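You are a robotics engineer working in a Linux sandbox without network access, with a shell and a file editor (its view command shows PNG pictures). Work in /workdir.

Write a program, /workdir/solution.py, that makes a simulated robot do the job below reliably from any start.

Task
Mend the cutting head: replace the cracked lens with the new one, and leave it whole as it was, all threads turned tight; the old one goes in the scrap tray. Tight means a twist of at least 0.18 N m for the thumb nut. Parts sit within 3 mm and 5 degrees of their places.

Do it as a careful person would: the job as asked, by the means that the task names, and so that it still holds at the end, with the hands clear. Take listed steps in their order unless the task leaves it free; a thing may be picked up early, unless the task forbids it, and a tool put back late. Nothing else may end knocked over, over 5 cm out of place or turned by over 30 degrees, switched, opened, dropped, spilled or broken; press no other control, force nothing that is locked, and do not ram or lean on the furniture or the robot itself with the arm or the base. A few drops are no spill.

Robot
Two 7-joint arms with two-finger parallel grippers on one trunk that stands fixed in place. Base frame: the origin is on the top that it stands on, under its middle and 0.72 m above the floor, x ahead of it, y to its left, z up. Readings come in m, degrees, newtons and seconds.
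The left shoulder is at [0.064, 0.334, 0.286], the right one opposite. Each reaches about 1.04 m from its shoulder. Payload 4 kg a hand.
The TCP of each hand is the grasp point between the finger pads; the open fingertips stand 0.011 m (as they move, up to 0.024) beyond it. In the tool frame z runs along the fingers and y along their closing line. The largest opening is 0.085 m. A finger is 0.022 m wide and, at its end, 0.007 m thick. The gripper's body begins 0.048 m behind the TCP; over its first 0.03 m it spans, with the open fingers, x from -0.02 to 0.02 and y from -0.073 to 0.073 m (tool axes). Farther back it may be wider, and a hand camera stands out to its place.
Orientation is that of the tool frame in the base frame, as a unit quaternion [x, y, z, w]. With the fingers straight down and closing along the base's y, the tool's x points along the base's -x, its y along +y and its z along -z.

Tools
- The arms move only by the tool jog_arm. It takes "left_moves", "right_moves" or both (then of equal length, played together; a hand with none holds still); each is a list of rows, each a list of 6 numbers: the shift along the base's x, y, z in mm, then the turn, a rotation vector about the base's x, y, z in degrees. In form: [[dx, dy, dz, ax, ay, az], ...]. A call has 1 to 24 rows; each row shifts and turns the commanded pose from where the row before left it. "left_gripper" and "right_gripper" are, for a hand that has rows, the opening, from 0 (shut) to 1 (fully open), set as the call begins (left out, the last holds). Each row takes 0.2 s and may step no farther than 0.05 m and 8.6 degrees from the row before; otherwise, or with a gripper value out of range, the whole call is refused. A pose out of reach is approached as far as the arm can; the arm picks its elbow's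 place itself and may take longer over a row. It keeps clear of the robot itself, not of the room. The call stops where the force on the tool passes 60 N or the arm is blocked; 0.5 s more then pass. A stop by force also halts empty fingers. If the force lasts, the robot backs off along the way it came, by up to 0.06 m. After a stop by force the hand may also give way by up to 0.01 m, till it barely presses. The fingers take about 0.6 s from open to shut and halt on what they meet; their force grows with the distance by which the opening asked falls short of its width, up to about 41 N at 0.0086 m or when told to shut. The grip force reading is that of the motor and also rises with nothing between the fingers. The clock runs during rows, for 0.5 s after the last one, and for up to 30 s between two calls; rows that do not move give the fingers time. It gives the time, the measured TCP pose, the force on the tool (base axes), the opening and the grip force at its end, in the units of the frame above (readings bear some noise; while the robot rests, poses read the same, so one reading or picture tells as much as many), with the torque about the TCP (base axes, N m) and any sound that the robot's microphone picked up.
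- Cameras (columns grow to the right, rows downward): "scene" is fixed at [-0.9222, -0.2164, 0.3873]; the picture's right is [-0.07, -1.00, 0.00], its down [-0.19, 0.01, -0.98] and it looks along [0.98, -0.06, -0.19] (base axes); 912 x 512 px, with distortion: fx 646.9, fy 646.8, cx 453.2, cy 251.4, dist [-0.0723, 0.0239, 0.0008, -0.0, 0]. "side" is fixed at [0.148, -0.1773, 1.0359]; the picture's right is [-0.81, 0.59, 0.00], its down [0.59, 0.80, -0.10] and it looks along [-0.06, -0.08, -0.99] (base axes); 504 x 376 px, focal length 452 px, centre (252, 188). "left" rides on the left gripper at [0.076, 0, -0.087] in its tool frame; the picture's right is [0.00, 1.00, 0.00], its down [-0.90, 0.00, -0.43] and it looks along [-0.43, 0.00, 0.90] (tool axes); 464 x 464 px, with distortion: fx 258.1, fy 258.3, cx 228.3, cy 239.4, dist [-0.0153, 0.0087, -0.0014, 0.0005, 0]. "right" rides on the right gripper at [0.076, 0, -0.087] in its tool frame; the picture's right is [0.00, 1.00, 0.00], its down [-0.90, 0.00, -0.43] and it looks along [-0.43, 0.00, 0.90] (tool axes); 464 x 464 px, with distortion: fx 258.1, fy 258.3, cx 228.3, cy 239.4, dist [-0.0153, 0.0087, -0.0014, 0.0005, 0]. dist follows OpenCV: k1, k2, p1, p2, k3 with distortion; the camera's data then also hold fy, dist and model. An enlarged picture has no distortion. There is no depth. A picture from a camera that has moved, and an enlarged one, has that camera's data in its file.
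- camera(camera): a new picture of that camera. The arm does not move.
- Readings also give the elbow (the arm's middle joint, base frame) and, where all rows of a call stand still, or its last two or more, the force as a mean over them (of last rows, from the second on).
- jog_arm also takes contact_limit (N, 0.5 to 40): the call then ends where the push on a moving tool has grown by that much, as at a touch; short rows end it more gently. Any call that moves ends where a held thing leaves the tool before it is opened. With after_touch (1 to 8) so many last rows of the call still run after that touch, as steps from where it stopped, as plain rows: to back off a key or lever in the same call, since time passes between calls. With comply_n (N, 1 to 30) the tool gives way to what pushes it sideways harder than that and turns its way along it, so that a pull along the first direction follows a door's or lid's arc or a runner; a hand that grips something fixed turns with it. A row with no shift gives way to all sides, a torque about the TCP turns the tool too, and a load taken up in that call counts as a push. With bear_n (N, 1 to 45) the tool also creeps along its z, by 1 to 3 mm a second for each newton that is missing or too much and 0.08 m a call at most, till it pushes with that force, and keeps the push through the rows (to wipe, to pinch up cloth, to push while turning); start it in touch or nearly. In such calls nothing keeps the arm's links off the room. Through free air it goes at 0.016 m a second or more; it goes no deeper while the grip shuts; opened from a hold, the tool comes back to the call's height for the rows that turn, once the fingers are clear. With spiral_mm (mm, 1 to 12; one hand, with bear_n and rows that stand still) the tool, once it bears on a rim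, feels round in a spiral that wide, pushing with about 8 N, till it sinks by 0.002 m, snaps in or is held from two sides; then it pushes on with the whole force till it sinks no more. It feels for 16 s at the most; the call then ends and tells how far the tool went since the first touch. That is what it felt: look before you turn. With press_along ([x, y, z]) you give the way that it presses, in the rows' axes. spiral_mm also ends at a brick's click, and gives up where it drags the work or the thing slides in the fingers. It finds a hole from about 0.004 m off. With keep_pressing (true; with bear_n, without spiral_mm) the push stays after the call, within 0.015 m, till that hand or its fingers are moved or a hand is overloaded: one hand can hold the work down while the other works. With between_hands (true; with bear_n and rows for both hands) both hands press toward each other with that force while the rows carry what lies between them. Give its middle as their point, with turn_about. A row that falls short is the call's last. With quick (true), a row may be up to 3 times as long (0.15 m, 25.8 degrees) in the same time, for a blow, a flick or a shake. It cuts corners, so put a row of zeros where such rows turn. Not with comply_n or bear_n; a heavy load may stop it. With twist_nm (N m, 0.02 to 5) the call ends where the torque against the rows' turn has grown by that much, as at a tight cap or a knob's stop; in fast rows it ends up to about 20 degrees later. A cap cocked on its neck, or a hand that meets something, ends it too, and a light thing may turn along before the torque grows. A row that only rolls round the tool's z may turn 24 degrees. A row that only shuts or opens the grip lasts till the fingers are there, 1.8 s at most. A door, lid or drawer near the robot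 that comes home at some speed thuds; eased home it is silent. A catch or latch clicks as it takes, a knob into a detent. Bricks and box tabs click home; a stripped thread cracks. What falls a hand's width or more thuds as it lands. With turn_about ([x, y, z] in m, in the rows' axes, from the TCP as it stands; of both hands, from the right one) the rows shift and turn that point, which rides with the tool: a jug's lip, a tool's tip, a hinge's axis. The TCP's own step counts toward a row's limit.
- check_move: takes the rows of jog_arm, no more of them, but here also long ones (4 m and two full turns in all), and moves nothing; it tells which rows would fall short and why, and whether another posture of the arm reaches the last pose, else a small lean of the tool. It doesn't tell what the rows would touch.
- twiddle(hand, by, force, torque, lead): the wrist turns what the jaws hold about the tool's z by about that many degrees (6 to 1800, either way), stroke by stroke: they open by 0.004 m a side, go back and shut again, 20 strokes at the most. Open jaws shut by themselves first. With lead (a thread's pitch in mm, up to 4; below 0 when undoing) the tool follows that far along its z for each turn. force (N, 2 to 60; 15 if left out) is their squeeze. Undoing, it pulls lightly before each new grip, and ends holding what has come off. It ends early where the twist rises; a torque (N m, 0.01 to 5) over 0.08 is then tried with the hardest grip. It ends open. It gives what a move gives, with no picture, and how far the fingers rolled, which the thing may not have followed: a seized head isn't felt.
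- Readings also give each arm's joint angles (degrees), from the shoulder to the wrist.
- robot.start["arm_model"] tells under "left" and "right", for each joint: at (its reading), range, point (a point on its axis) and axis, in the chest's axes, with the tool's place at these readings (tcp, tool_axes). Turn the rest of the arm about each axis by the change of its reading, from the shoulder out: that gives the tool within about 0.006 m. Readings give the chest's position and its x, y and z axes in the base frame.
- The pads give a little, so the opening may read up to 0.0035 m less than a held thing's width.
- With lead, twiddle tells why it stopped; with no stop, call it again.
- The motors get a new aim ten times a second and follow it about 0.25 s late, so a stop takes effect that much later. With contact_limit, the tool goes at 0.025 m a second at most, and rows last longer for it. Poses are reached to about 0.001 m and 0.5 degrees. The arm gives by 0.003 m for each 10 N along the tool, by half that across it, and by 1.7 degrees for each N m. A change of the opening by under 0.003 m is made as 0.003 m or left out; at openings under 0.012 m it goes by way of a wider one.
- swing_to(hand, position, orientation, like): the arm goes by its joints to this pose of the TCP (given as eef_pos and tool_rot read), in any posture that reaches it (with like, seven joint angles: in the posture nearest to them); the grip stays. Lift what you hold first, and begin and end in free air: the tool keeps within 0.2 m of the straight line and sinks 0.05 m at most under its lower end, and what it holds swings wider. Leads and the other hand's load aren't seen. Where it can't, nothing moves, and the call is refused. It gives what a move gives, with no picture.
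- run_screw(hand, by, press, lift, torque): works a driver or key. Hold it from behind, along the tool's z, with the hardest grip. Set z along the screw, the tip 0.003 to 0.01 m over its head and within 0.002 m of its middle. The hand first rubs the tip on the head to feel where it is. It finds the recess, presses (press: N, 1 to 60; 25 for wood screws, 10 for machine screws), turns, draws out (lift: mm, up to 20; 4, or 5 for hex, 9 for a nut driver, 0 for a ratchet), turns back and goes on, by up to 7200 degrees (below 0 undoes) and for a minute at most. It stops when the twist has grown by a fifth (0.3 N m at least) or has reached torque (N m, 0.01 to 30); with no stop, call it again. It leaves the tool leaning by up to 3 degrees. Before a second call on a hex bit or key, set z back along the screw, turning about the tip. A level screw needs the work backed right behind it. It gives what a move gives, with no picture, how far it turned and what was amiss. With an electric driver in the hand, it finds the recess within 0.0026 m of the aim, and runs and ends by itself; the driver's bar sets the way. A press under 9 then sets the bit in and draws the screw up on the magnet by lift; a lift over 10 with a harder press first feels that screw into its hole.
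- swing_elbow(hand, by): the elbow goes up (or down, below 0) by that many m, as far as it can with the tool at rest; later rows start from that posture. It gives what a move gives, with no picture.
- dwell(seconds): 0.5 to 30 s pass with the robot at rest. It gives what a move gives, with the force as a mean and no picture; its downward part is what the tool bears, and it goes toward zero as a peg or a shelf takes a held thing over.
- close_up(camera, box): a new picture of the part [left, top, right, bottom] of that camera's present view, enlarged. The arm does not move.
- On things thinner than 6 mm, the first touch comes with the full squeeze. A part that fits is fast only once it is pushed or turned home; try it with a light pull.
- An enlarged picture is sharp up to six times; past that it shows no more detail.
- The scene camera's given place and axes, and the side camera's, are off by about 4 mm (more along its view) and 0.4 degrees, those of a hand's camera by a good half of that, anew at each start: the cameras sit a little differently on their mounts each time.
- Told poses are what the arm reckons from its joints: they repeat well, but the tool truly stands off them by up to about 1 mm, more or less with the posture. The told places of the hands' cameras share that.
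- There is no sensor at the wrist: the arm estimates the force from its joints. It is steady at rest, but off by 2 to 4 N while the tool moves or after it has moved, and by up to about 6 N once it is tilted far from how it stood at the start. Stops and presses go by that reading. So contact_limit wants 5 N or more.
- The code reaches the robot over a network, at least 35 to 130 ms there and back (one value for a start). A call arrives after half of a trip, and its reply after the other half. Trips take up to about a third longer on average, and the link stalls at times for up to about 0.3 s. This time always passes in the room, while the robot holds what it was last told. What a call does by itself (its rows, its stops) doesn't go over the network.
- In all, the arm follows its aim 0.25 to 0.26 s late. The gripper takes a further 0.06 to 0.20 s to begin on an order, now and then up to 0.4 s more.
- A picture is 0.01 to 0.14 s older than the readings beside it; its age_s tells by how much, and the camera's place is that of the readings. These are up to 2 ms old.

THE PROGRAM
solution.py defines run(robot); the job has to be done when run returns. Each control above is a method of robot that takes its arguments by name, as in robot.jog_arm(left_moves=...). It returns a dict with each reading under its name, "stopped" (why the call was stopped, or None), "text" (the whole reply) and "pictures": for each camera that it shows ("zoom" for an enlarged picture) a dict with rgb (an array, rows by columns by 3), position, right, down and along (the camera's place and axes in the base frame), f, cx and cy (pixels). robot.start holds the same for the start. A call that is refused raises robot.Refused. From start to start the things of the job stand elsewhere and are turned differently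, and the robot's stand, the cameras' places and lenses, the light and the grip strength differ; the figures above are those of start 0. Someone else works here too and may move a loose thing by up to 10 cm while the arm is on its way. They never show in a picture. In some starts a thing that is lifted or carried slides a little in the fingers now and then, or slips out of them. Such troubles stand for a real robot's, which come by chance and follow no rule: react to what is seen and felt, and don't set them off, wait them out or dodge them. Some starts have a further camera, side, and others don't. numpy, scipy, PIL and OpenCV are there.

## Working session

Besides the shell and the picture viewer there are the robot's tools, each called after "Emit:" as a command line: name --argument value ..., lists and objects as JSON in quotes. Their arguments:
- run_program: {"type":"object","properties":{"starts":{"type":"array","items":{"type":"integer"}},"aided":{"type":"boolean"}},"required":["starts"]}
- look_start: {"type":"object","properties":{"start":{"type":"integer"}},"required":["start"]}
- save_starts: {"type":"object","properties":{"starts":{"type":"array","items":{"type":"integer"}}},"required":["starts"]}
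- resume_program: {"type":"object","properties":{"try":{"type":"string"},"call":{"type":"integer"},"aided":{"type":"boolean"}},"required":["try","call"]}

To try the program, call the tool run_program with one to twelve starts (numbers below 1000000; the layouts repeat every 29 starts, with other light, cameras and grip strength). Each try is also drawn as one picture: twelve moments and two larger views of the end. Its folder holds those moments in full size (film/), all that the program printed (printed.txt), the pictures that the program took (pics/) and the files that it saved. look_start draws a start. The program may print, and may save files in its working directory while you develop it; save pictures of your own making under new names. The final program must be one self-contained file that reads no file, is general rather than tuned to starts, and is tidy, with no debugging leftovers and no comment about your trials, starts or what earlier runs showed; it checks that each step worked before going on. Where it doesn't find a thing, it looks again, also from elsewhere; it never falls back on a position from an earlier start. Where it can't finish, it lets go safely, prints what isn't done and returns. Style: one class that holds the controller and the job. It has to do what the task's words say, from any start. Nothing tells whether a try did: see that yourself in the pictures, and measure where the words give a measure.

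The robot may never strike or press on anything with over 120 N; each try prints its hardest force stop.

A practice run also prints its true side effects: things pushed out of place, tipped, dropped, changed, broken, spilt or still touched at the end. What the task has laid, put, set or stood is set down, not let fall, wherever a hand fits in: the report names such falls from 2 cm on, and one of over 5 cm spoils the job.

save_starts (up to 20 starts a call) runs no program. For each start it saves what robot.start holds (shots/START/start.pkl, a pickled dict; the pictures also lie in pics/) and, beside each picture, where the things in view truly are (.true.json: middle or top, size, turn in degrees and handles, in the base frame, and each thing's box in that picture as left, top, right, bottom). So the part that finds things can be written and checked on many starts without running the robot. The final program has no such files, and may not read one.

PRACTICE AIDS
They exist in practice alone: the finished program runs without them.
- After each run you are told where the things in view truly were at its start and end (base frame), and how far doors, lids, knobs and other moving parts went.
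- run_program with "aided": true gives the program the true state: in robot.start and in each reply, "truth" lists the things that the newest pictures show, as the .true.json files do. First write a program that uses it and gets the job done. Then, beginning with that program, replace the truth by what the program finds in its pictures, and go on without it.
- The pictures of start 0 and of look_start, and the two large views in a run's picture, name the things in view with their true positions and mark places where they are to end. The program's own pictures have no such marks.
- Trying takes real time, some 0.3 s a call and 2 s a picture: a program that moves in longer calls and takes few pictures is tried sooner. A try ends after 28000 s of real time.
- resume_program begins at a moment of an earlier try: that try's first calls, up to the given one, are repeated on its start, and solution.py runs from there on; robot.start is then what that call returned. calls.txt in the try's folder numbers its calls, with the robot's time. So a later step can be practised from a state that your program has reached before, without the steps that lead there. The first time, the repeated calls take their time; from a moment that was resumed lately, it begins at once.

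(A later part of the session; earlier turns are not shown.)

Emit:
run_program --starts '[50000,50001,50002,50003,50004,50005,50006,50007,50008,50009,50010,50011]'

```text
start 50000: the program ran to its end; ended at 875 s after 639 calls; force stops 0; side effects: none; picture: runs/037_start50000/film.png
truly, at the start (base frame, m): new lens middle [0.204, -0.013, 0.006], turned 124.0 degrees; spacer plate middle [0.22, 0.27, 0.053], turned 90.0 degrees; window cell middle [0.22, 0.27, 0.064], turned 90.0 degrees; nozzle block middle [0.22, 0.27, 0.086], turned 90.0 degrees; thumb nut middle [0.22, 0.236, 0.101], turned 90.0 degrees; thumb nut middle [0.22, 0.304, 0.101], turned 90.0 degrees; cracked lens middle [0.22, 0.27, 0.042], turned 90.0 degrees; scrap top [0.206, 0.442, 0.004], turned 123.0 degrees; scrap tray middle [0.206, 0.442, 0.015], turned 123.0 degrees; red lead middle [0.32, -0.218, 0.003]; purple lead middle [0.24, -0.218, 0.003]; blue lead middle [0.16, -0.218, 0.003]
truly, at the end (base frame, m): new lens middle [0.22, 0.271, 0.042], turned 90.0 degrees; spacer plate middle [0.22, 0.271, 0.053], turned 90.0 degrees; window cell middle [0.221, 0.27, 0.064], turned 90.0 degrees; nozzle block middle [0.22, 0.271, 0.086], turned 90.0 degrees; thumb nut middle [0.22, 0.236, 0.101], turned 121.0 degrees; thumb nut middle [0.22, 0.304, 0.101], turned 111.0 degrees; cracked lens middle [0.212, 0.431, 0.01], turned 93.0 degrees; scrap top [0.206, 0.442, 0.004], turned 123.0 degrees; red lead middle [0.32, -0.218, 0.003]; red plug middle [0.341, -0.326, 0.006], turned 180.0 degrees; red plug middle [0.299, -0.326, 0.006], turned 180.0 degrees; purple lead middle [0.24, -0.218, 0.003]; purple plug middle [0.261, -0.329, 0.006], turned 180.0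 degrees; purple plug middle [0.219, -0.329, 0.006], turned 180.0 degrees; blue plug middle [0.181, -0.328, 0.007], turned 180.0 degrees; blue lead middle [0.16, -0.218, 0.003]
The nozzle block has slipped out of the fingers.
The spacer plate has slipped out of the fingers.
The spacer plate has slipped out of the fingers.
The window cell has slipped out of the fingers.
The first thumb nut is turned down with 0.25 N m.
The second thumb nut is turned down with 0.24 N m.
The cutting head is mended.

start 50001: the program ran to its end; ended at 784 s after 562 calls; force stops 0; side effects: none; picture: runs/037_start50001/film.png
truly, at the start (base frame, m): new lens middle [0.297, 0.155, 0.006], turned 37.0 degrees; spacer plate middle [0.22, 0.22, 0.053], turned 90.0 degrees; window cell middle [0.22, 0.22, 0.064], turned 90.0 degrees; nozzle block middle [0.22, 0.22, 0.086], turned 90.0 degrees; thumb nut middle [0.22, 0.186, 0.101], turned 90.0 degrees; thumb nut middle [0.22, 0.254, 0.101], turned 90.0 degrees; cracked lens middle [0.22, 0.22, 0.042], turned 90.0 degrees; scrap top [0.264, 0.433, 0.004], turned 107.0 degrees; scrap tray middle [0.264, 0.433, 0.015], turned 107.0 degrees; red lead middle [0.32, -0.268, 0.003]
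truly, at the end (base frame, m): new lens middle [0.219, 0.22, 0.042], turned 90.0 degrees; spacer plate middle [0.22, 0.221, 0.053], turned 90.0 degrees; window cell middle [0.22, 0.22, 0.064], turned 90.0 degrees; nozzle block middle [0.22, 0.221, 0.086], turned 90.0 degrees; thumb nut middle [0.22, 0.186, 0.101], turned 113.0 degrees; thumb nut middle [0.22, 0.254, 0.101], turned 121.0 degrees; cracked lens middle [0.265, 0.424, 0.01], turned 76.0 degrees; scrap top [0.264, 0.433, 0.004], turned 107.0 degrees; red lead middle [0.32, -0.268, 0.003]; purple lead middle [0.24, -0.268, 0.003]; red plug middle [0.341, -0.376, 0.006], turned 180.0 degrees; red plug middle [0.299, -0.376, 0.006], turned 180.0 degrees; purple plug middle [0.261, -0.379, 0.006], turned 180.0 degrees; purple plug middle [0.219, -0.379, 0.006], turned 180.0 degrees; blue lead middle [0.16, -0.268, 0.003]; blue plug middle [0.181, -0.378, 0.007], turned 180.0 degrees
The first thumb nut is turned down with 0.24 N m.
The second thumb nut is turned down with 0.25 N m.
The cutting head is mended.

start 50002: the program ran to its end; ended at 920 s after 763 calls; force stops 0; side effects: none; picture: runs/037_start50002/film.png
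truly, at the start (base frame, m): new lens middle [0.114, -0.146, 0.006], turned 104.0 degrees; spacer plate middle [0.177, -0.276, 0.053], turned -45.0 degrees; window cell middle [0.177, -0.276, 0.064], turned -45.0 degrees; nozzle block middle [0.177, -0.276, 0.086], turned -45.0 degrees; thumb nut middle [0.153, -0.252, 0.101], turned -45.0 degrees; thumb nut middle [0.201, -0.3, 0.101], turned -45.0 degrees; cracked lens middle [0.177, -0.276, 0.042], turned -45.0 degrees; scrap top [0.326, -0.474, 0.004], turned -28.0 degrees; leaflet middle [0.455, -0.17, 0.133], turned -41.0 degrees; scrap tray middle [0.326, -0.474, 0.015], turned -28.0 degrees
truly, at the end (base frame, m): new lens middle [0.177, -0.276, 0.042], turned 135.0 degrees; spacer plate middle [0.177, -0.276, 0.053], turned -45.0 degrees; window cell middle [0.177, -0.276, 0.064], turned -45.0 degrees; nozzle block middle [0.177, -0.276, 0.086], turned -45.0 degrees; thumb nut middle [0.153, -0.252, 0.101], turned -105.0 degrees; thumb nut middle [0.201, -0.3, 0.101], turned -135.0 degrees; cracked lens middle [0.326, -0.475, 0.01], turned 122.0 degrees; scrap top [0.326, -0.474, 0.004], turned -28.0 degrees
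The first thumb nut is turned down with 0.23 N m.
The second thumb nut is turned down with 0.24 N m.
The cutting head is mended.

start 50003: the program ran to its end; ended at 935 s after 762 calls; force stops 0; side effects: none; picture: runs/037_start50003/film.png
truly, at the start (base frame, m): new lens middle [0.211, -0.135, 0.006], turned 60.0 degrees; spacer plate middle [0.177, -0.276, 0.053], turned -45.0 degrees; window cell middle [0.177, -0.276, 0.064], turned -45.0 degrees; nozzle block middle [0.177, -0.276, 0.086], turned -45.0 degrees; thumb nut middle [0.153, -0.252, 0.101], turned -45.0 degrees; thumb nut middle [0.201, -0.3, 0.101], turned -45.0 degrees; cracked lens middle [0.177, -0.276, 0.042], turned -45.0 degrees; scrap top [0.218, -0.452, 0.004], turned -55.0 degrees; leaflet middle [0.398, 0.015, 0.133], turned -44.0 degrees; scrap tray middle [0.218, -0.452, 0.015], turned -55.0 degrees
truly, at the end (base frame, m): new lens middle [0.176, -0.276, 0.042], turned 135.0 degrees; spacer plate middle [0.177, -0.276, 0.053], turned -45.0 degrees; window cell middle [0.178, -0.276, 0.064], turned -45.0 degrees; nozzle block middle [0.177, -0.276, 0.086], turned -45.0 degrees; thumb nut middle [0.153, -0.252, 0.101], turned -110.0 degrees; thumb nut middle [0.201, -0.3, 0.101], turned -140.0 degrees; cracked lens middle [0.21, -0.442, 0.01], turned 94.0 degrees; scrap top [0.218, -0.452, 0.004], turned -55.0 degrees; leaflet middle [0.398, 0.015, 0.133], turned -44.0 degrees
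The first thumb nut is turned down with 0.23 N m.
The second thumb nut is turned down with 0.23 N m.
The cutting head is mended.

start 50004: the program ran to its end; ended at 791 s after 563 calls; force stops 1, the hardest at 60 N; side effects: none; picture: runs/037_start50004/film.png
truly, at the start (base frame, m): new lens middle [0.413, -0.087, 0.006], turned 49.0 degrees; spacer plate middle [0.42, 0.07, 0.053], turned 90.0 degrees; window cell middle [0.42, 0.07, 0.064], turned 90.0 degrees; nozzle block middle [0.42, 0.07, 0.086], turned 90.0 degrees; thumb nut middle [0.42, 0.036, 0.101], turned 90.0 degrees; thumb nut middle [0.42, 0.104, 0.101], turned 90.0 degrees; cracked lens middle [0.42, 0.07, 0.042], turned 90.0 degrees; scrap top [0.453, 0.275, 0.004], turned 57.0 degrees; scrap tray middle [0.453, 0.275, 0.015], turned 57.0 degrees; leaflet middle [0.172, 0.025, 0.133], turned 87.0 degrees
truly, at the end (base frame, m): new lens middle [0.42, 0.069, 0.042], turned 90.0 degrees; spacer plate middle [0.42, 0.07, 0.053], turned 90.0 degrees; window cell middle [0.42, 0.069, 0.064], turned 90.0 degrees; nozzle block middle [0.42, 0.07, 0.086], turned 90.0 degrees; thumb nut middle [0.42, 0.036, 0.101], turned 93.0 degrees; thumb nut middle [0.42, 0.104, 0.101], turned 122.0 degrees; cracked lens middle [0.453, 0.276, 0.01], turned -123.0 degrees; scrap top [0.453, 0.275, 0.004], turned 57.0 degrees; scrap tray middle [0.453, 0.275, 0.015], turned 57.0 degrees; leaflet middle [0.172, 0.025, 0.133], turned 87.0 degrees
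The first thumb nut is turned down with 0.24 N m.
The second thumb nut is turned down with 0.25 N m.
The cutting head is mended.

start 50005: the program ran to its end; ended at 813 s after 600 calls; force stops 0; side effects: none; picture: runs/037_start50005/film.png
truly, at the start (base frame, m): new lens middle [0.272, -0.165, 0.006], turned -143.0 degrees; spacer plate middle [0.22, 0.07, 0.053], turned 90.0 degrees; window cell middle [0.22, 0.07, 0.064], turned 90.0 degrees; nozzle block middle [0.22, 0.07, 0.086], turned 90.0 degrees; thumb nut middle [0.22, 0.036, 0.101], turned 90.0 degrees; thumb nut middle [0.22, 0.104, 0.101], turned 90.0 degrees; cracked lens middle [0.22, 0.07, 0.042], turned 90.0 degrees; scrap top [0.21, 0.263, 0.004], turned 101.0 degrees; scrap tray middle [0.21, 0.263, 0.015], turned 101.0 degrees
truly, at the end (base frame, m): new lens middle [0.22, 0.069, 0.042], turned -90.0 degrees; spacer plate middle [0.22, 0.07, 0.053], turned 90.0 degrees; window cell middle [0.219, 0.07, 0.064], turned 90.0 degrees; nozzle block middle [0.22, 0.07, 0.086], turned 90.0 degrees; thumb nut middle [0.22, 0.036, 0.101], turned 136.0 degrees; thumb nut middle [0.22, 0.104, 0.101], turned 109.0 degrees; cracked lens middle [0.21, 0.262, 0.01], turned -81.0 degrees; scrap top [0.21, 0.263, 0.004], turned 101.0 degrees; scrap tray middle [0.21, 0.263, 0.015], turned 101.0 degrees; blue plug middle [0.139, -0.528, 0.007], turned 180.0 degrees; blue plug middle [0.181, -0.528, 0.007], turned 180.0 degrees
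The first thumb nut is turned down with 0.23 N m.
The second thumb nut has slipped out of the fingers.
The second thumb nut is turned down with 0.24 N m.
The cutting head is mended.

start 50006: the program ran to its end; ended at 965 s after 761 calls; force stops 0; side effects: none; picture: runs/037_start50006/film.png
truly, at the start (base frame, m): new lens middle [0.1, -0.208, 0.006], turned 58.0 degrees; spacer plate middle [0.177, -0.276, 0.053], turned -45.0 degrees; window cell middle [0.177, -0.276, 0.064], turned -45.0 degrees; nozzle block middle [0.177, -0.276, 0.086], turned -45.0 degrees; thumb nut middle [0.153, -0.252, 0.101], turned -45.0 degrees; thumb nut middle [0.201, -0.3, 0.101], turned -45.0 degrees; cracked lens middle [0.177, -0.276, 0.042], turned -45.0 degrees; scrap top [0.408, -0.381, 0.004], turned -28.0 degrees; leaflet middle [0.334, -0.039, 0.133], turned -46.0 degrees; scrap tray middle [0.408, -0.381, 0.015], turned -28.0 degrees
truly, at the end (base frame, m): new lens middle [0.177, -0.276, 0.042], turned -45.0 degrees; spacer plate middle [0.178, -0.276, 0.053], turned -45.0 degrees; window cell middle [0.177, -0.276, 0.064], turned -45.0 degrees; nozzle block middle [0.177, -0.276, 0.086], turned -45.0 degrees; thumb nut middle [0.153, -0.252, 0.101], turned -93.0 degrees; thumb nut middle [0.201, -0.3, 0.101], turned -138.0 degrees; cracked lens middle [0.398, -0.374, 0.01], turned -58.0 degrees; scrap top [0.408, -0.381, 0.004], turned -28.0 degrees; leaflet middle [0.334, -0.039, 0.133], turned -46.0 degrees
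The first thumb nut is turned down with 0.26 N m.
The second thumb nut is turned down with 0.25 N m.
The cutting head is mended.

start 50007: the program ran to its end; ended at 939 s after 763 calls; force stops 0; side effects: none; picture: runs/037_start50007/film.png
truly, at the start (base frame, m): new lens middle [0.046, -0.147, 0.006], turned -174.0 degrees; spacer plate middle [0.177, -0.276, 0.053], turned -45.0 degrees; window cell middle [0.177, -0.276, 0.064], turned -45.0 degrees; nozzle block middle [0.177, -0.276, 0.086], turned -45.0 degrees; thumb nut middle [0.153, -0.252, 0.101], turned -45.0 degrees; thumb nut middle [0.201, -0.3, 0.101], turned -45.0 degrees; cracked lens middle [0.177, -0.276, 0.042], turned -45.0 degrees; scrap top [0.361, -0.354, 0.004], turned -75.0 degrees; leaflet middle [0.385, -0.026, 0.133], turned -39.0 degrees; scrap tray middle [0.361, -0.354, 0.015], turned -75.0 degrees
truly, at the end (base frame, m): new lens middle [0.177, -0.276, 0.042], turned -45.0 degrees; spacer plate middle [0.177, -0.276, 0.053], turned -45.0 degrees; window cell middle [0.177, -0.276, 0.064], turned -45.0 degrees; nozzle block middle [0.177, -0.276, 0.086], turned -45.0 degrees; thumb nut middle [0.153, -0.252, 0.101], turned -88.0 degrees; thumb nut middle [0.201, -0.3, 0.101], turned -118.0 degrees; cracked lens middle [0.36, -0.355, 0.01], turned -75.0 degrees; scrap top [0.361, -0.354, 0.004], turned -75.0 degrees; leaflet middle [0.385, -0.026, 0.133], turned -39.0 degrees
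The first thumb nut is turned down with 0.24 N m.
The second thumb nut is turned down with 0.24 N m.
The cutting head is mended.

start 50008: the program ran to its end; ended at 937 s after 765 calls; force stops 0; side effects: none; picture: runs/037_start50008/film.png
truly, at the start (base frame, m): new lens middle [0.017, -0.181, 0.006], turned -14.0 degrees; spacer plate middle [0.177, -0.276, 0.053], turned -45.0 degrees; window cell middle [0.177, -0.276, 0.064], turned -45.0 degrees; nozzle block middle [0.177, -0.276, 0.086], turned -45.0 degrees; thumb nut middle [0.153, -0.252, 0.101], turned -45.0 degrees; thumb nut middle [0.201, -0.3, 0.101], turned -45.0 degrees; cracked lens middle [0.177, -0.276, 0.042], turned -45.0 degrees; scrap top [0.274, -0.501, 0.004], turned -69.0 degrees; leaflet middle [0.434, -0.159, 0.133], turned -58.0 degrees; scrap tray middle [0.274, -0.501, 0.015], turned -69.0 degrees
truly, at the end (base frame, m): new lens middle [0.177, -0.276, 0.042], turned -45.0 degrees; spacer plate middle [0.177, -0.276, 0.053], turned -45.0 degrees; window cell middle [0.177, -0.276, 0.064], turned -45.0 degrees; nozzle block middle [0.177, -0.276, 0.086], turned -45.0 degrees; thumb nut middle [0.153, -0.252, 0.101], turned -90.0 degrees; thumb nut middle [0.201, -0.3, 0.101], turned -137.0 degrees; cracked lens middle [0.268, -0.491, 0.01], turned 111.0 degrees; scrap top [0.274, -0.501, 0.004], turned -69.0 degrees
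The first thumb nut is turned down with 0.23 N m.
The second thumb nut is turned down with 0.24 N m.
The cutting head is mended.

start 50009: the program ran to its end; ended at 963 s after 790 calls; force stops 0; side effects: none; picture: runs/037_start50009/film.png
truly, at the start (base frame, m): new lens middle [0.042, -0.184, 0.006], turned 2.0 degrees; spacer plate middle [0.177, -0.276, 0.053], turned -45.0 degrees; window cell middle [0.177, -0.276, 0.064], turned -45.0 degrees; nozzle block middle [0.177, -0.276, 0.086], turned -45.0 degrees; thumb nut middle [0.153, -0.252, 0.101], turned -45.0 degrees; thumb nut middle [0.201, -0.3, 0.101], turned -45.0 degrees; cracked lens middle [0.177, -0.276, 0.042], turned -45.0 degrees; scrap top [0.292, -0.442, 0.004], turned -34.0 degrees; leaflet middle [0.422, -0.183, 0.133], turned -60.0 degrees; scrap tray middle [0.292, -0.442, 0.015], turned -34.0 degrees
truly, at the end (base frame, m): new lens middle [0.177, -0.276, 0.042], turned 135.0 degrees; spacer plate middle [0.177, -0.276, 0.053], turned -45.0 degrees; window cell middle [0.177, -0.276, 0.064], turned -45.0 degrees; nozzle block middle [0.177, -0.276, 0.086], turned -45.0 degrees; thumb nut middle [0.153, -0.252, 0.101], turned -91.0 degrees; thumb nut middle [0.201, -0.3, 0.101], turned -136.0 degrees; cracked lens middle [0.293, -0.44, 0.01], turned 116.0 degrees; scrap top [0.292, -0.442, 0.004], turned -34.0 degrees
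The new lens has slipped out of the fingers.
The spacer plate has slipped out of the fingers.
The spacer plate has slipped out of the fingers.
The first thumb nut is turned down with 0.25 N m.
The second thumb nut is turned down with 0.24 N m.
The cutting head is mended.

start 50010: the program ran to its end; ended at 1006 s after 810 calls; force stops 0; side effects: none; picture: runs/037_start50010/film.png
truly, at the start (base frame, m): new lens middle [0.087, -0.168, 0.006], turned -4.0 degrees; spacer plate middle [0.177, -0.276, 0.053], turned -45.0 degrees; window cell middle [0.177, -0.276, 0.064], turned -45.0 degrees; nozzle block middle [0.177, -0.276, 0.086], turned -45.0 degrees; thumb nut middle [0.153, -0.252, 0.101], turned -45.0 degrees; thumb nut middle [0.201, -0.3, 0.101], turned -45.0 degrees; cracked lens middle [0.177, -0.276, 0.042], turned -45.0 degrees; scrap top [0.356, -0.445, 0.004], turned -25.0 degrees; leaflet middle [0.408, -0.027, 0.133], turned -46.0 degrees; scrap tray middle [0.356, -0.445, 0.015], turned -25.0 degrees
truly, at the end (base frame, m): new lens middle [0.177, -0.276, 0.042], turned -45.0 degrees; spacer plate middle [0.177, -0.276, 0.053], turned -45.0 degrees; window cell middle [0.177, -0.276, 0.064], turned -45.0 degrees; nozzle block middle [0.177, -0.276, 0.086], turned -45.0 degrees; thumb nut middle [0.153, -0.252, 0.101], turned -92.0 degrees; thumb nut middle [0.201, -0.3, 0.101], turned -138.0 degrees; cracked lens middle [0.344, -0.441, 0.01], turned 126.0 degrees; scrap top [0.356, -0.445, 0.004], turned -25.0 degrees; leaflet middle [0.408, -0.027, 0.133], turned -46.0 degrees
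The nozzle block has slipped out of the fingers.
The first thumb nut is turned down with 0.24 N m.
The second thumb nut is turned down with 0.24 N m.
The cutting head is mended.

start 50011: the program ran to its end; ended at 961 s after 777 calls; force stops 0; side effects: none; picture: runs/037_start50011/film.png
truly, at the start (base frame, m): new lens middle [0.1, -0.173, 0.006], turned 6.0 degrees; spacer plate middle [0.177, -0.276, 0.053], turned -45.0 degrees; window cell middle [0.177, -0.276, 0.064], turned -45.0 degrees; nozzle block middle [0.177, -0.276, 0.086], turned -45.0 degrees; thumb nut middle [0.153, -0.252, 0.101], turned -45.0 degrees; thumb nut middle [0.201, -0.3, 0.101], turned -45.0 degrees; cracked lens middle [0.177, -0.276, 0.042], turned -45.0 degrees; scrap top [0.352, -0.405, 0.004], turned -57.0 degrees; leaflet middle [0.385, -0.045, 0.133], turned -52.0 degrees; scrap tray middle [0.352, -0.405, 0.015], turned -57.0 degrees
truly, at the end (base frame, m): new lens middle [0.177, -0.276, 0.042], turned 136.0 degrees; spacer plate middle [0.178, -0.276, 0.053], turned -45.0 degrees; window cell middle [0.177, -0.275, 0.064], turned -45.0 degrees; nozzle block middle [0.177, -0.275, 0.086], turned -45.0 degrees; thumb nut middle [0.153, -0.252, 0.101], turned -92.0 degrees; thumb nut middle [0.201, -0.3, 0.101], turned -136.0 degrees; cracked lens middle [0.35, -0.405, 0.01], turned -88.0 degrees; scrap top [0.352, -0.405, 0.004], turned -57.0 degrees; leaflet middle [0.385, -0.045, 0.133], turned -52.0 degrees
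The first thumb nut is turned down with 0.23 N m.
The second thumb nut is turned down with 0.23 N m.
The cutting head is mended.
```

```bash
cd /workdir; cmp solution.py dev/main.py && echo same; ls runs | tail -15; ls runs/037_start50004 runs/037_start50004/film; cat runs/037_start50004/printed.txt; grep -n -i "force\|stop" runs/037_start50004/calls.txt | head -20; head -5 runs/037_start50004/calls.txt
```

```text
same
036_start2079
036_start2086
036_start2087
037_start50000
037_start50001
037_start50002
037_start50003
037_start50004
037_start50005
037_start50006
037_start50007
037_start50008
037_start50009
037_start50010
037_start50011
runs/037_start50004:
calls.txt
film
film.png
pics
printed.txt
solution.py

runs/037_start50004/film:
00_0s.png
01_26s.png
02_66s.png
03_91s.png
04_138s.png
05_177s.png
06_250s.png
07_315s.png
08_443s.png
09_552s.png
10_718s.png
11_791s.png
The first thumb nut is turned down with 0.24 N m.
The second thumb nut is turned down with 0.25 N m.
The cutting head is mended.
1 0.8 s jog_arm
2 1.6 s jog_arm
3 6.7 s jog_arm
4 6.8 s camera
5 8.3 s close_up
```

View /workdir/runs/037_start50004/film.png

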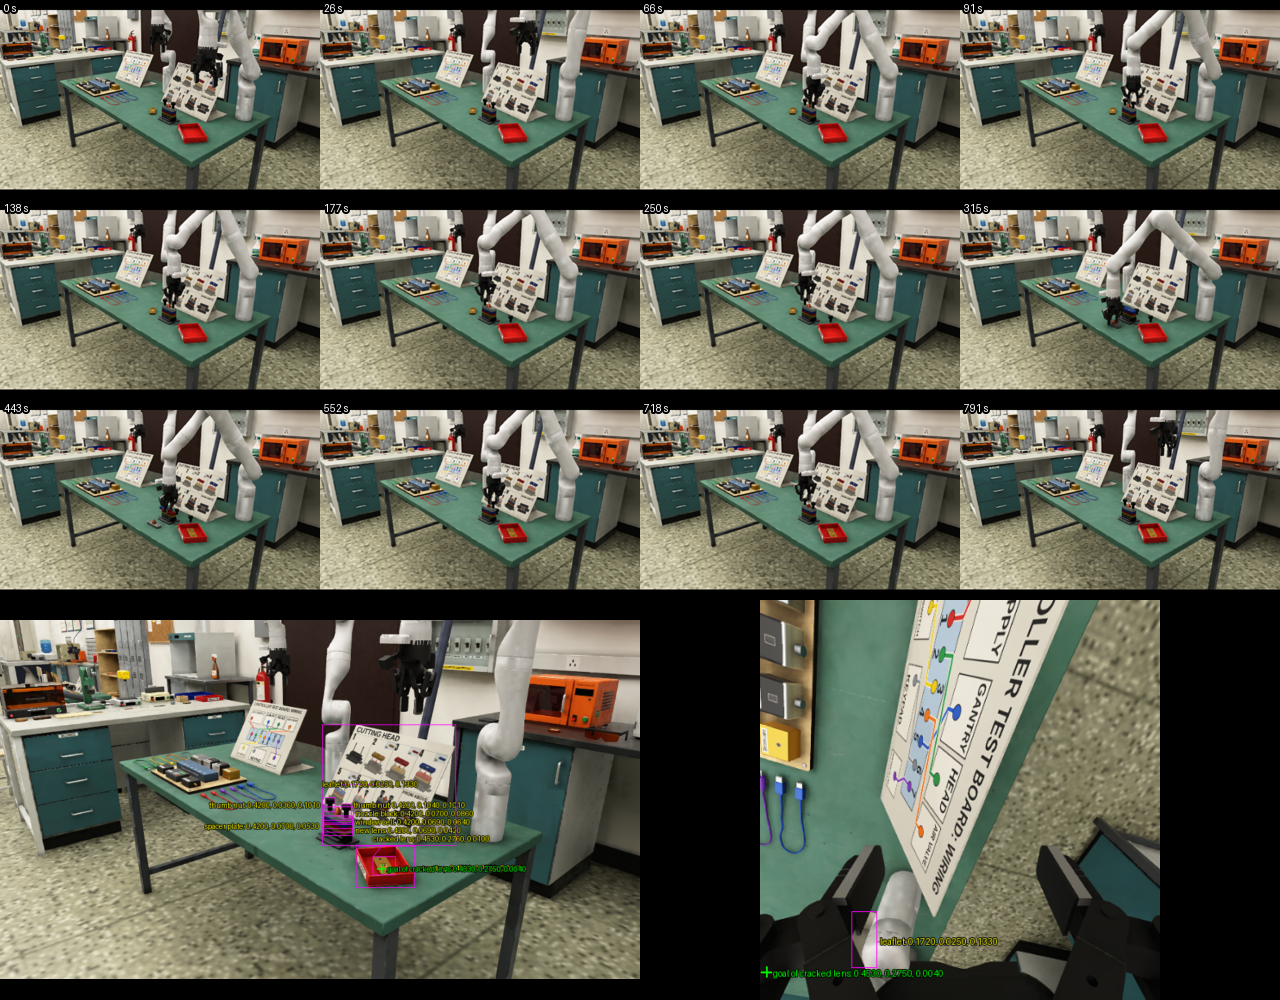

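```bash
cd /workdir; cat dev/mk.sh; ls dev; sed -n 1,420p dev/main.py
```

```text
cd /workdir/dev; cat main.py tail.py > ../solution.py; python3 -m py_compile ../solution.py && echo ok
a.png
base.py
e_.py
ed.py
fake.py
fz.py
kin.py
lf.py
lg.sh
m0.png
m12.png
m18.png
m24.png
m6.png
main.py
main_013.py
main_014.py
main_015.py
main_016.py
main_017.py
main_022.py
main_027.py
main_029.py
main_031.py
main_032.py
main_034.py
main_036.py
masks.py
mc.py
mc2.py
mc3.py
mk.sh
mont.py
old.py
pic.py
res.py
rp.py
s2.py
sum.sh
syn.py
t.py
t1.py
t10.py
t11.py
t12.py
t13.py
t14.py
t15.py
t16.py
t17.py
t2.py
t3.py
t4.py
t5.py
t6.py
t7.py
t8.py
t9.py
t_.py
tail.py
tq.py
tq2.py
tr.py
vis.py
"""Mend the cutting head: take it apart, swap the lens, build it up again and tighten the nuts.

Lengths are in m and angles in degrees. A pose is a 4 x 4 matrix; a state is the same as
(x, y, z, yaw, pitch, roll). A part's frame lies in the middle of its underside. A hand's frame
lies in its TCP, with z toward the wrist and x toward the camera. An outline is a rounded
rectangle: (half length, half width, corner radius).
"""
import itertools
import re
from collections import Counter
from types import SimpleNamespace

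import cv2
import numpy as np
from scipy.ndimage import distance_transform_edt, gaussian_filter1d
from scipy.optimize import least_squares
from scipy.spatial.distance import cdist
from scipy.spatial.transform import Rotation

# The robot.
SIDE = {'left': 1, 'right': -1}
OTHER = {'left': 'right', 'right': 'left'}
UPPER_ARM, FOREARM, WRIST = 0.4207, 0.3144, 0.3095
FULL_OPENING, OPENING, STROKE_OPENING = 0.085, 0.044, 0.034
FINGERTIP, PAD, PAD_END = 0.0235, 0.016, 0.019
MOST_LEAN = 58
LOW_ELBOW = 0.42
LEEWAY = 0.004  # with less room beside a post, the arm may swing its elbow down to keep clear
CAMERA = np.array([0.076, 0.0, 0.087])
HALF_VIEW = 53  # from the camera's axis to the corners of its picture
FINGERS_IN_VIEW = 0.07  # so far below the camera's axis, the black fingers begin
STATIONS = ((0.34, 0.24, -10), (0.30, 0.21, -85), (0.36, 0.45, 50), (0.52, 0.22, -10), (0.2, 0.66, 120))
STATION_HEIGHT = 0.40
FOLDED = np.array([0, -25, 110, 80, 23, 92, 0])

# The things.
PLATE = (0.04608, 0.01808, 0.0083)
KNOB, SHANK, HOLE, CONE, CONE_TIP = (0.0127,) * 3, (0.0065,) * 3, (0.0033,) * 3, (0.012,) * 3, (0.004,) * 3
TRAY, TRAY_INSIDE = (0.075, 0.055, 0.002), (0.067, 0.047, 0.002)
TRAY_FLOOR = 0.004
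LEAFLET_FOOT, LEAFLET_TOP, LEAFLET_LEAN = (0.21, 0.0965, 0.002), 0.265, 0.153
NUT_SLOPE = 74.5  # the tilt of a nut that lies on its knob's rim and its shank's tip
NOZZLE_SLOPE = 126.4  # the tilt of the nozzle block when it lies on a long edge and its cone
TIPPING = 52  # a plate set on a long edge at this tilt settles flat
HEAD_FOOT = (((0.05, 0.039, 0.002), 0.005), ((0.071, 0.012, 0.002), 0.008),
             ((0.03, 0.025, 0.002), 0.015), (PLATE, 0.036))
STUD, STUD_TOP, THREAD_TOP, HEAD_TOP = 0.034, 0.094, 0.090, 0.119
LEAD = 0.001 / 360
THREAD = (THREAD_TOP - 0.084) / LEAD
LEAST_TWIST = 0.18
TIGHT = ((12, 0.23), (36, 0.19), (200, 0.1))  # tightening ends at so many torque readings with this mean, in N m
OVER_STUDS, OVER_BENCH = 0.110, 0.055
PUSH = 0.055
LOOSE = ('bench', 'tray', 'astray')

# Colours, once the bench is balanced to BENCH_RGB: ranges of hue, saturation and value.
BENCH_RGB = np.array([0.33, 0.49, 0.42])
COLOURS = {
    'green': ((132, 172), (0.17, 0.6), (0.16, 0.85)),
    'gold': ((36, 70), (0.25, 1), (0.3, 9)),
    'red': ((-18, 14), (0.45, 1), (0.1, 9)),
    'blue': ((200, 238), (0.45, 1), (0.3, 9)),
    'copper': ((10, 38), (0.45, 1), (0.2, 9)),
    'silver': ((-30, 330), (0, 0.17), (0.42, 9)),
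    'black': ((-30, 330), (0, 1), (0, 0.3)),
}
SURE, DOUBTFUL, ROUGH = 0.6, 0.48, 0.4  # qualities of a sighting

# The map of the bench.
CELL, CORNER, CELLS = 0.0025, np.array([-0.3, -0.9]), (480, 720)
COARSE = 4
POST = 1.0  # the height that stands for the robot's own posts
LEVELS = np.array([0, 0.015, 0.03, 0.05, 0.07, 0.09, 0.12, 0.15, 0.18, 0.21, 0.24, 0.275])


def frame(x=0.0, y=0.0, z=0.0, yaw=0.0, pitch=0.0, roll=0.0):
    """The pose of a state; arrays give a stack of poses."""
    state = np.stack(np.broadcast_arrays(x, y, z, yaw, pitch, roll), -1).astype(float)
    pose = np.zeros(state.shape[:-1] + (4, 4))
    turn = Rotation.from_euler('ZYX', state[..., 3:].reshape(-1, 3), degrees=True)
    pose[..., :3, :3] = turn.as_matrix().reshape(state.shape[:-1] + (3, 3))
    pose[..., :3, 3] = state[..., :3]
    pose[..., 3, 3] = 1
    return pose


def state_of(pose):
    angles = np.stack([np.arctan2(pose[..., 1, 0], pose[..., 0, 0]),
                       -np.arcsin(np.clip(pose[..., 2, 0], -1, 1)),
                       np.arctan2(pose[..., 2, 1], pose[..., 2, 2])], -1)
    return np.concatenate([pose[..., :3, 3], np.degrees(angles)], -1)


def carry(pose, points):
    return np.asarray(points) @ np.swapaxes(pose[..., :3, :3], -1, -2) + pose[..., None, :3, 3]


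def wrap(angle):
    return (angle + 180) % 360 - 180


def combinations(*values):
    """Every combination of the values, as one flat array for each of them."""
    return [axis.ravel() for axis in np.meshgrid(*values, indexing='ij')]


def line(start, end, step, turn):
    """States from just after start up to end, no more than a step and a turn apart."""
    change = end - start
    count = max(1, np.ceil(np.linalg.norm(change[:3]) / step), np.ceil(np.abs(change[3:]).sum() / turn))
    return start + change * np.arange(1, count + 1)[:, None] / count


def outside(outline, x, y):
    """How far points lie outside an outline; below 0 within it."""
    length, width, radius = outline
    x, y = np.abs(x) - length + radius, np.abs(y) - width + radius
    return np.hypot(np.maximum(x, 0), np.maximum(y, 0)) + np.minimum(np.maximum(x, y), 0) - radius


def rim(outline, z=0.0, spacing=0.003):
    """Points along an outline, and their outward normals."""
    length, width, radius = outline
    count = max(2, round(1.6 * radius / spacing))
    angles = np.radians((np.arange(4 * count) + 0.5) * 90 / count)
    normals = [np.c_[np.cos(angles), np.sin(angles)]]
    points = [np.sign(normals[0]) * (length - radius, width - radius) + radius * normals[0]]
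    for normal in np.array([(1, 0), (-1, 0), (0, 1), (0, -1)]):
        half = (width if normal[0] else length) - radius
        steps = np.linspace(-half, half, round(2 * half / spacing))[:, None]
        points.append(normal * (length, width) + steps * normal[::-1])
        normals.append(normal + 0 * steps)
    points, normals = np.vstack(points), np.vstack(normals)
    return np.c_[points, np.full(len(points), z)], np.c_[normals, np.zeros(len(points))]


def prism(outline, low, high, spacing=0.008):
    return np.vstack([rim(outline, z, spacing)[0] for z in (low, high)])


def project(picture, points):
    ray = points - picture['position']
    depth = np.maximum(ray @ picture['along'], 1e-3)
    x, y = ray @ picture['right'] / depth, ray @ picture['down'] / depth
    k1, k2, p1, p2, k3 = picture.get('dist', np.zeros(5))
    x, y = np.clip(x, -2, 2), np.clip(y, -2, 2)
    r = x * x + y * y
    gain = 1 + r * (k1 + r * (k2 + r * k3))
    u = x * gain + 2 * p1 * x * y + p2 * (r + 2 * x * x)
    v = y * gain + 2 * p2 * x * y + p1 * (r + 2 * y * y)
    return np.stack([picture['cx'] + picture['f'] * u, picture['cy'] + picture.get('fy', picture['f']) * v], -1)


def silhouette(picture, pose, pieces):
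    """Points on the contour that a body of convex pieces shows in a picture, and the contour's way there."""
    pixels = [project(picture, carry(pose, piece)).astype(np.float32) for piece in pieces]
    hulls = [cv2.convexHull(corners, clockwise=True, returnPoints=False)[:, 0] for corners in pixels]
    points, ways = [], []
    for piece, hull in zip(pieces, hulls):
        for corner, way in zip(piece[hull], piece[np.roll(hull, -1)] - piece[hull]):
            count = max(1, round(15 * np.linalg.norm(way) / np.ptp(piece)))
            points += [corner + way * (k + 0.5) / count for k in range(count)]
            ways += [way / np.linalg.norm(way)] * count
    shown = [all(cv2.pointPolygonTest(corners[hull], pixel, True) < 0.5 for corners, hull in zip(pixels, hulls))
             for pixel in project(picture, carry(pose, points)).tolist()]
    return np.array(points)[shown], np.array(ways)[shown]


def sample(image, pixels, border=cv2.BORDER_CONSTANT):
    pixels = pixels.astype(np.float32)
    return cv2.remap(image, pixels[..., 0], pixels[..., 1], cv2.INTER_LINEAR, borderMode=border)


def look_up(grid, points):
    index = np.clip(np.rint((points[..., :2] - CORNER) / CELL).astype(int), 0, np.array(CELLS) - 1)
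    return grid[index[..., 0], index[..., 1]]


def stamp(grid, points, value):
    """Fill the convex hull of the points in a map."""
    corners = np.rint((points[:, :2] - CORNER) / CELL).astype(np.int32)[:, ::-1]
    cv2.fillConvexPoly(grid, cv2.convexHull(np.ascontiguousarray(corners)), float(value))


def widen(grid, margin):
    size = 2 * round(margin / CELL) + 1
    return cv2.dilate(grid, cv2.getStructuringElement(cv2.MORPH_ELLIPSE, (size, size)))


class HeadMender:
    """Controls both arms and does the job."""

    def __init__(self, robot):
        self.robot = robot
        self.reading = dict(robot.start)
        self.chest = np.array(robot.start['chest position'])
        self.shoulder = {hand: self.chest + (*robot.start['arm_model'][hand]['point'][0][:2], 0) for hand in SIDE}
        self.posts = np.array([self.shoulder['left'][:2], self.shoulder['right'][:2], (0, 0)])
        self.aim = {hand: self.measured(hand) for hand in SIDE}
        self.hand = None
        self.fitter = None
        self.folded = {}
        self.rest = {}
        self.held = None
        self.grasp = None
        self.planned_grasp = None
        self.hand_points = self.hand_model(OPENING)

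        self.balance = {}
        self.camera_error = {}
        self.head_measured_by = None
        x, y = np.meshgrid(*(CORNER[i] + CELL * np.arange(CELLS[i]) for i in (0, 1)), indexing='ij')
        self.ground = np.stack([x, y, 0 * x], -1)
        self.relief = np.full(CELLS, LEVELS[-1], np.float32)
        self.bench = np.zeros(CELLS, np.float32)
        self.crest = np.zeros(CELLS, np.float32)
        self.leaflet = np.zeros(CELLS, bool)

        self.head = self.thing('cutting head', 'silver', PLATE, 0.084)
        self.tray = self.thing('scrap tray', 'red', TRAY, 0.03)
        self.old_lens = self.thing('cracked lens', 'gold', PLATE, 0.012, frame(z=0.036))
        self.new_lens = self.thing('new lens', 'gold', PLATE, 0.012, frame(z=0.036))
        self.covers = [self.thing('spacer plate', 'red', PLATE, 0.010, frame(z=0.048)),
                       self.thing('window cell', 'blue', PLATE, 0.012, frame(z=0.058)),
                       self.thing('nozzle block', 'silver', PLATE, 0.014, frame(z=0.070),
                                  [prism(PLATE, 0, 0.014), np.vstack([rim(CONE, 0.014)[0], rim(CONE_TIP, 0.033)[0]])])]
        self.nuts = [self.thing(name, 'black', KNOB, 0.035, frame(x=x, z=0.084),
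                                [prism(KNOB, 0.0226, 0.035, 0.002), prism(SHANK, 0, 0.0226, 0.002)])
                     for name, x in (('first thumb nut', STUD), ('second thumb nut', -STUD))]
        self.parts = [self.old_lens, self.new_lens, *self.covers, *self.nuts]
        self.idle_twists = {hand: [] for hand in SIDE}

    @staticmethod
    def thing(name, colour, outline, height, seat=None, pieces=None):
        """A thing's record. Its place is 'head', 'bench', 'tray' or 'hand'; 'astray' where it has
        toppled or lies on something else; None while unknown. Misses count the failed grasps, and
        balks how often a hand that held it found no way to a place."""
        pieces = pieces or [prism(outline, 0, height)]
        return SimpleNamespace(name=name, colour=colour, outline=outline, height=height, seat=seat,
                               pieces=pieces, shell=np.vstack(pieces), middle=pieces[0].mean(0),
                               is_nut=outline == KNOB, pose=None, place=None, tight=True, twist=np.inf,
                               misses=0, balks=Counter())

    # ---------------------------------------------------------------- the job

    def mend(self):
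        troubles = (RuntimeError, ValueError, cv2.error, self.robot.Refused)
        try:
            self.survey()
            self.choose_hand()
            for part in (*self.nuts, *self.covers[::-1]):
                self.bring(part, 'bench')
            self.bring(self.old_lens, 'tray' if self.can_bring(self.old_lens, self.hand, 'tray') else 'bench')
            for part in (self.new_lens, *self.covers, *self.nuts):
                self.bring(part, 'head')
            if self.old_lens.place == 'tray':
                self.revisit_tray()
            self.bring(self.old_lens, 'tray')
        except troubles as trouble:
            print(f'Stopped: {trouble}.')
        try:
            self.withdraw()
        except troubles as trouble:
            print(f'The hand could not withdraw: {trouble}.')
        self.report()

    def report(self):
        undone = [f'the {part.name} is not on the head' for part in self.parts[1:] if part.place != 'head']
        undone += [f'the {nut.name} is not tight' for nut in self.nuts if not nut.tight or nut.twist < LEAST_TWIST]
        if self.old_lens.place != 'tray':
            undone.append('the cracked lens is not in the scrap tray')
        print('Not done: ' + '; '.join(undone) + '.' if undone else 'The cutting head is mended.')

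    def withdraw(self):
        """Set down whatever is still held and take the hand clear of the work."""
        if self.hand is None:
            return
        part = self.held
        if self.still_held() and part.place == 'hand':
            self.put(part, 'bench')
            if self.still_held():
                height = carry(self.held_pose(), part.shell)[:, 2].min()
                self.lower(frame(z=-height) @ frame(*self.aim[self.hand]), 0.005)
                part.place, part.pose = 'astray', self.held_pose()
        self.release()
        self.rise(max(0.16 - self.aim[self.hand][2], 0))
        self.travel(self.station(self.hand, 0))

    def survey(self):
        """Look the bench over with both hand cameras, map it and find head, new lens and tray."""
        for height, radius in ((0.02, 1.0), (0.1, 0.59)):
            goals = {}
            for hand, state in self.aim.items():
                out = state[:2] - self.shoulder[hand][:2]
                place = self.shoulder[hand][:2] + out * min(1, radius / np.linalg.norm(out))
                goals[hand] = np.r_[place, np.clip(0.335, state[2], state[2] + height), state[3:]]
            self.move_both(goals)
        wanted, pictures = (self.head, self.new_lens, self.tray), []
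        for number in range(len(STATIONS)):
            if number >= 3 and all(thing.place for thing in wanted):
                break
            self.move_both({hand: state_of(self.station(hand, number)) for hand in SIDE})
            for hand in SIDE:
                self.rest.setdefault(hand, self.reading[hand + '_joint angles'])
                pictures.append(self.look(hand))
                for thing in wanted:
                    if thing.place is None:
                        self.find(thing, pictures[-1], ROUGH)
        self.move_both({hand: state_of(self.station(hand, 0)) for hand in SIDE})
        self.map_leaflet(pictures)
        for thing in wanted:
            if thing.place is None:
                raise RuntimeError(f'the {thing.name} is nowhere to be seen')
        for part in (self.old_lens, *self.covers, *self.nuts):
            part.place, part.pose = 'head', self.head.pose @ part.seat

    def choose_hand(self):
        """Work with the arm that gets at all the seats with the plainest grasps."""
        def awkwardness(hand):
            return sum(next((rank for rank, grasp in enumerate(self.grasps(part))
                             if len(self.seatings(part, hand, grasp))), 99) for part in (self.old_lens, *self.nuts))
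        self.fitter = min(SIDE, key=awkwardness)
        self.take_turn(self.fitter, self.head.pose)

    def bring(self, part, place):
        """Get a part to the head, the bench or the tray, whatever happens to it on the way."""
        for tries_left in range(12, -1, -1):
            if part.place is None:
                self.search(part)
            if part.place == place and (part.tight or place != 'head'):
                return
            if self.held or not tries_left:
                break
            stop = self.approach(part, place)
            if stop is None:
                self.make_way(part)
            elif self.pick(part):
                self.put(part, stop)
        raise RuntimeError(f'the {part.name} would not go to the {place}')

    def approach(self, part, place):
        """Put a hand over the part, set for a grasp. Gives where that grasp can take the part: to the
        place itself, or to the bench, to be taken anew there; None if neither hand gets at it."""
        for stop in dict.fromkeys((place, 'bench')):
            for hand in sorted((self.hand, OTHER[self.hand]), key=lambda hand: part.balks[hand, stop]):
                if not self.can_bring(part, hand, stop):
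                    continue
                at_head = 'head' in (part.place, stop)
                self.take_turn(hand, self.head.pose if at_head else part.pose)
                if at_head and self.head_measured_by != hand:
                    self.measure_head()
                options = self.options(part, hand, stop)
                tried = list(itertools.islice(options, part.misses + 2 * part.balks[hand, stop]))
                for grasp, pose in itertools.chain(itertools.islice(options, 8), tried):
                    if self.travel(self.lifted(pose, part.place) @ grasp, pose @ grasp, LEEWAY * (part.misses < 2)):
                        self.grasp, self.planned_grasp, part.pose = grasp, grasp, pose
                        return stop
        return None

    def make_way(self, part):
        """For a part that no grasp gets at: look at it again from elsewhere; if that does not help,
        shift a part that lies close by, or else push it into the open."""
        if part.place == 'head':
            raise RuntimeError(f'neither hand gets at the {part.name}')
        part.misses += 1
        self.clear_map(part, part.pose)
        if part.misses > 1:
            for other in self.neighbours(part):
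                if self.approach(other, 'bench'):
                    if self.pick(other):
                        self.put(other, 'bench')
                    if other.place is None:
                        self.search(other)
                    return
            if any(self.push(part, hand) for hand in (self.hand, OTHER[self.hand])):
                part.misses = 0
        self.search(part, skip=max(part.misses, 1))

    def neighbours(self, part):
        """The loose parts that lie within a finger's room of a part, the nearest first."""
        gaps = [(cdist(carry(part.pose, part.shell), carry(other.pose, other.shell)).min(), other)
                for other in self.parts if other is not part and other.place in LOOSE]
        return [other for gap, other in sorted(gaps, key=lambda pair: pair[0]) if gap < 0.022]

    def push(self, part, hand):
        """Give the part a gentle push with the fingers shut. Tells whether the hand found a way to."""
        pushes = self.pushes(part, hand)
        if not pushes:
            return False
        self.take_turn(hand, part.pose)
        self.grip(0)
        start, end = next((push for push in pushes if self.travel(self.lifted(push[0], 'bench'), push[0])), (None,) * 2)
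        if start is not None:
            if self.lower(start, 0.005) < 0.003:
                self.drive(line(self.aim[hand], self.unwound(end), 0.005, 6), contact_limit=8)
            self.rise(2 * OVER_BENCH)
        self.release()
        return start is not None

    def pick(self, part):
        """From over the part: see that it is still there, take it and lift it clear. One that keeps showing
        from elsewhere, but not from here, is felt for. Tells whether it is held."""
        source = part.place
        if source != 'head' and part.misses < 2 and not (self.in_place(part, 0.008) and part.place != 'head'):
            part.misses += part.place is None
            return False
        over = self.lifted(part.pose, source) @ self.grasp
        self.align(over)
        taken = self.lower(part.pose @ self.grasp, 0.005) < 0.003 and self.take_hold(part)
        if taken and source == 'head' and part.is_nut:
            taken = self.unscrew(part)
        if taken:
            part.place, part.misses = 'hand', 0
        else:
            part.misses += 1
            self.release()
        self.rise(over[2, 3] - self.aim[self.hand][2])
        if not taken:
            self.inspect(part)
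        return self.still_held()
```

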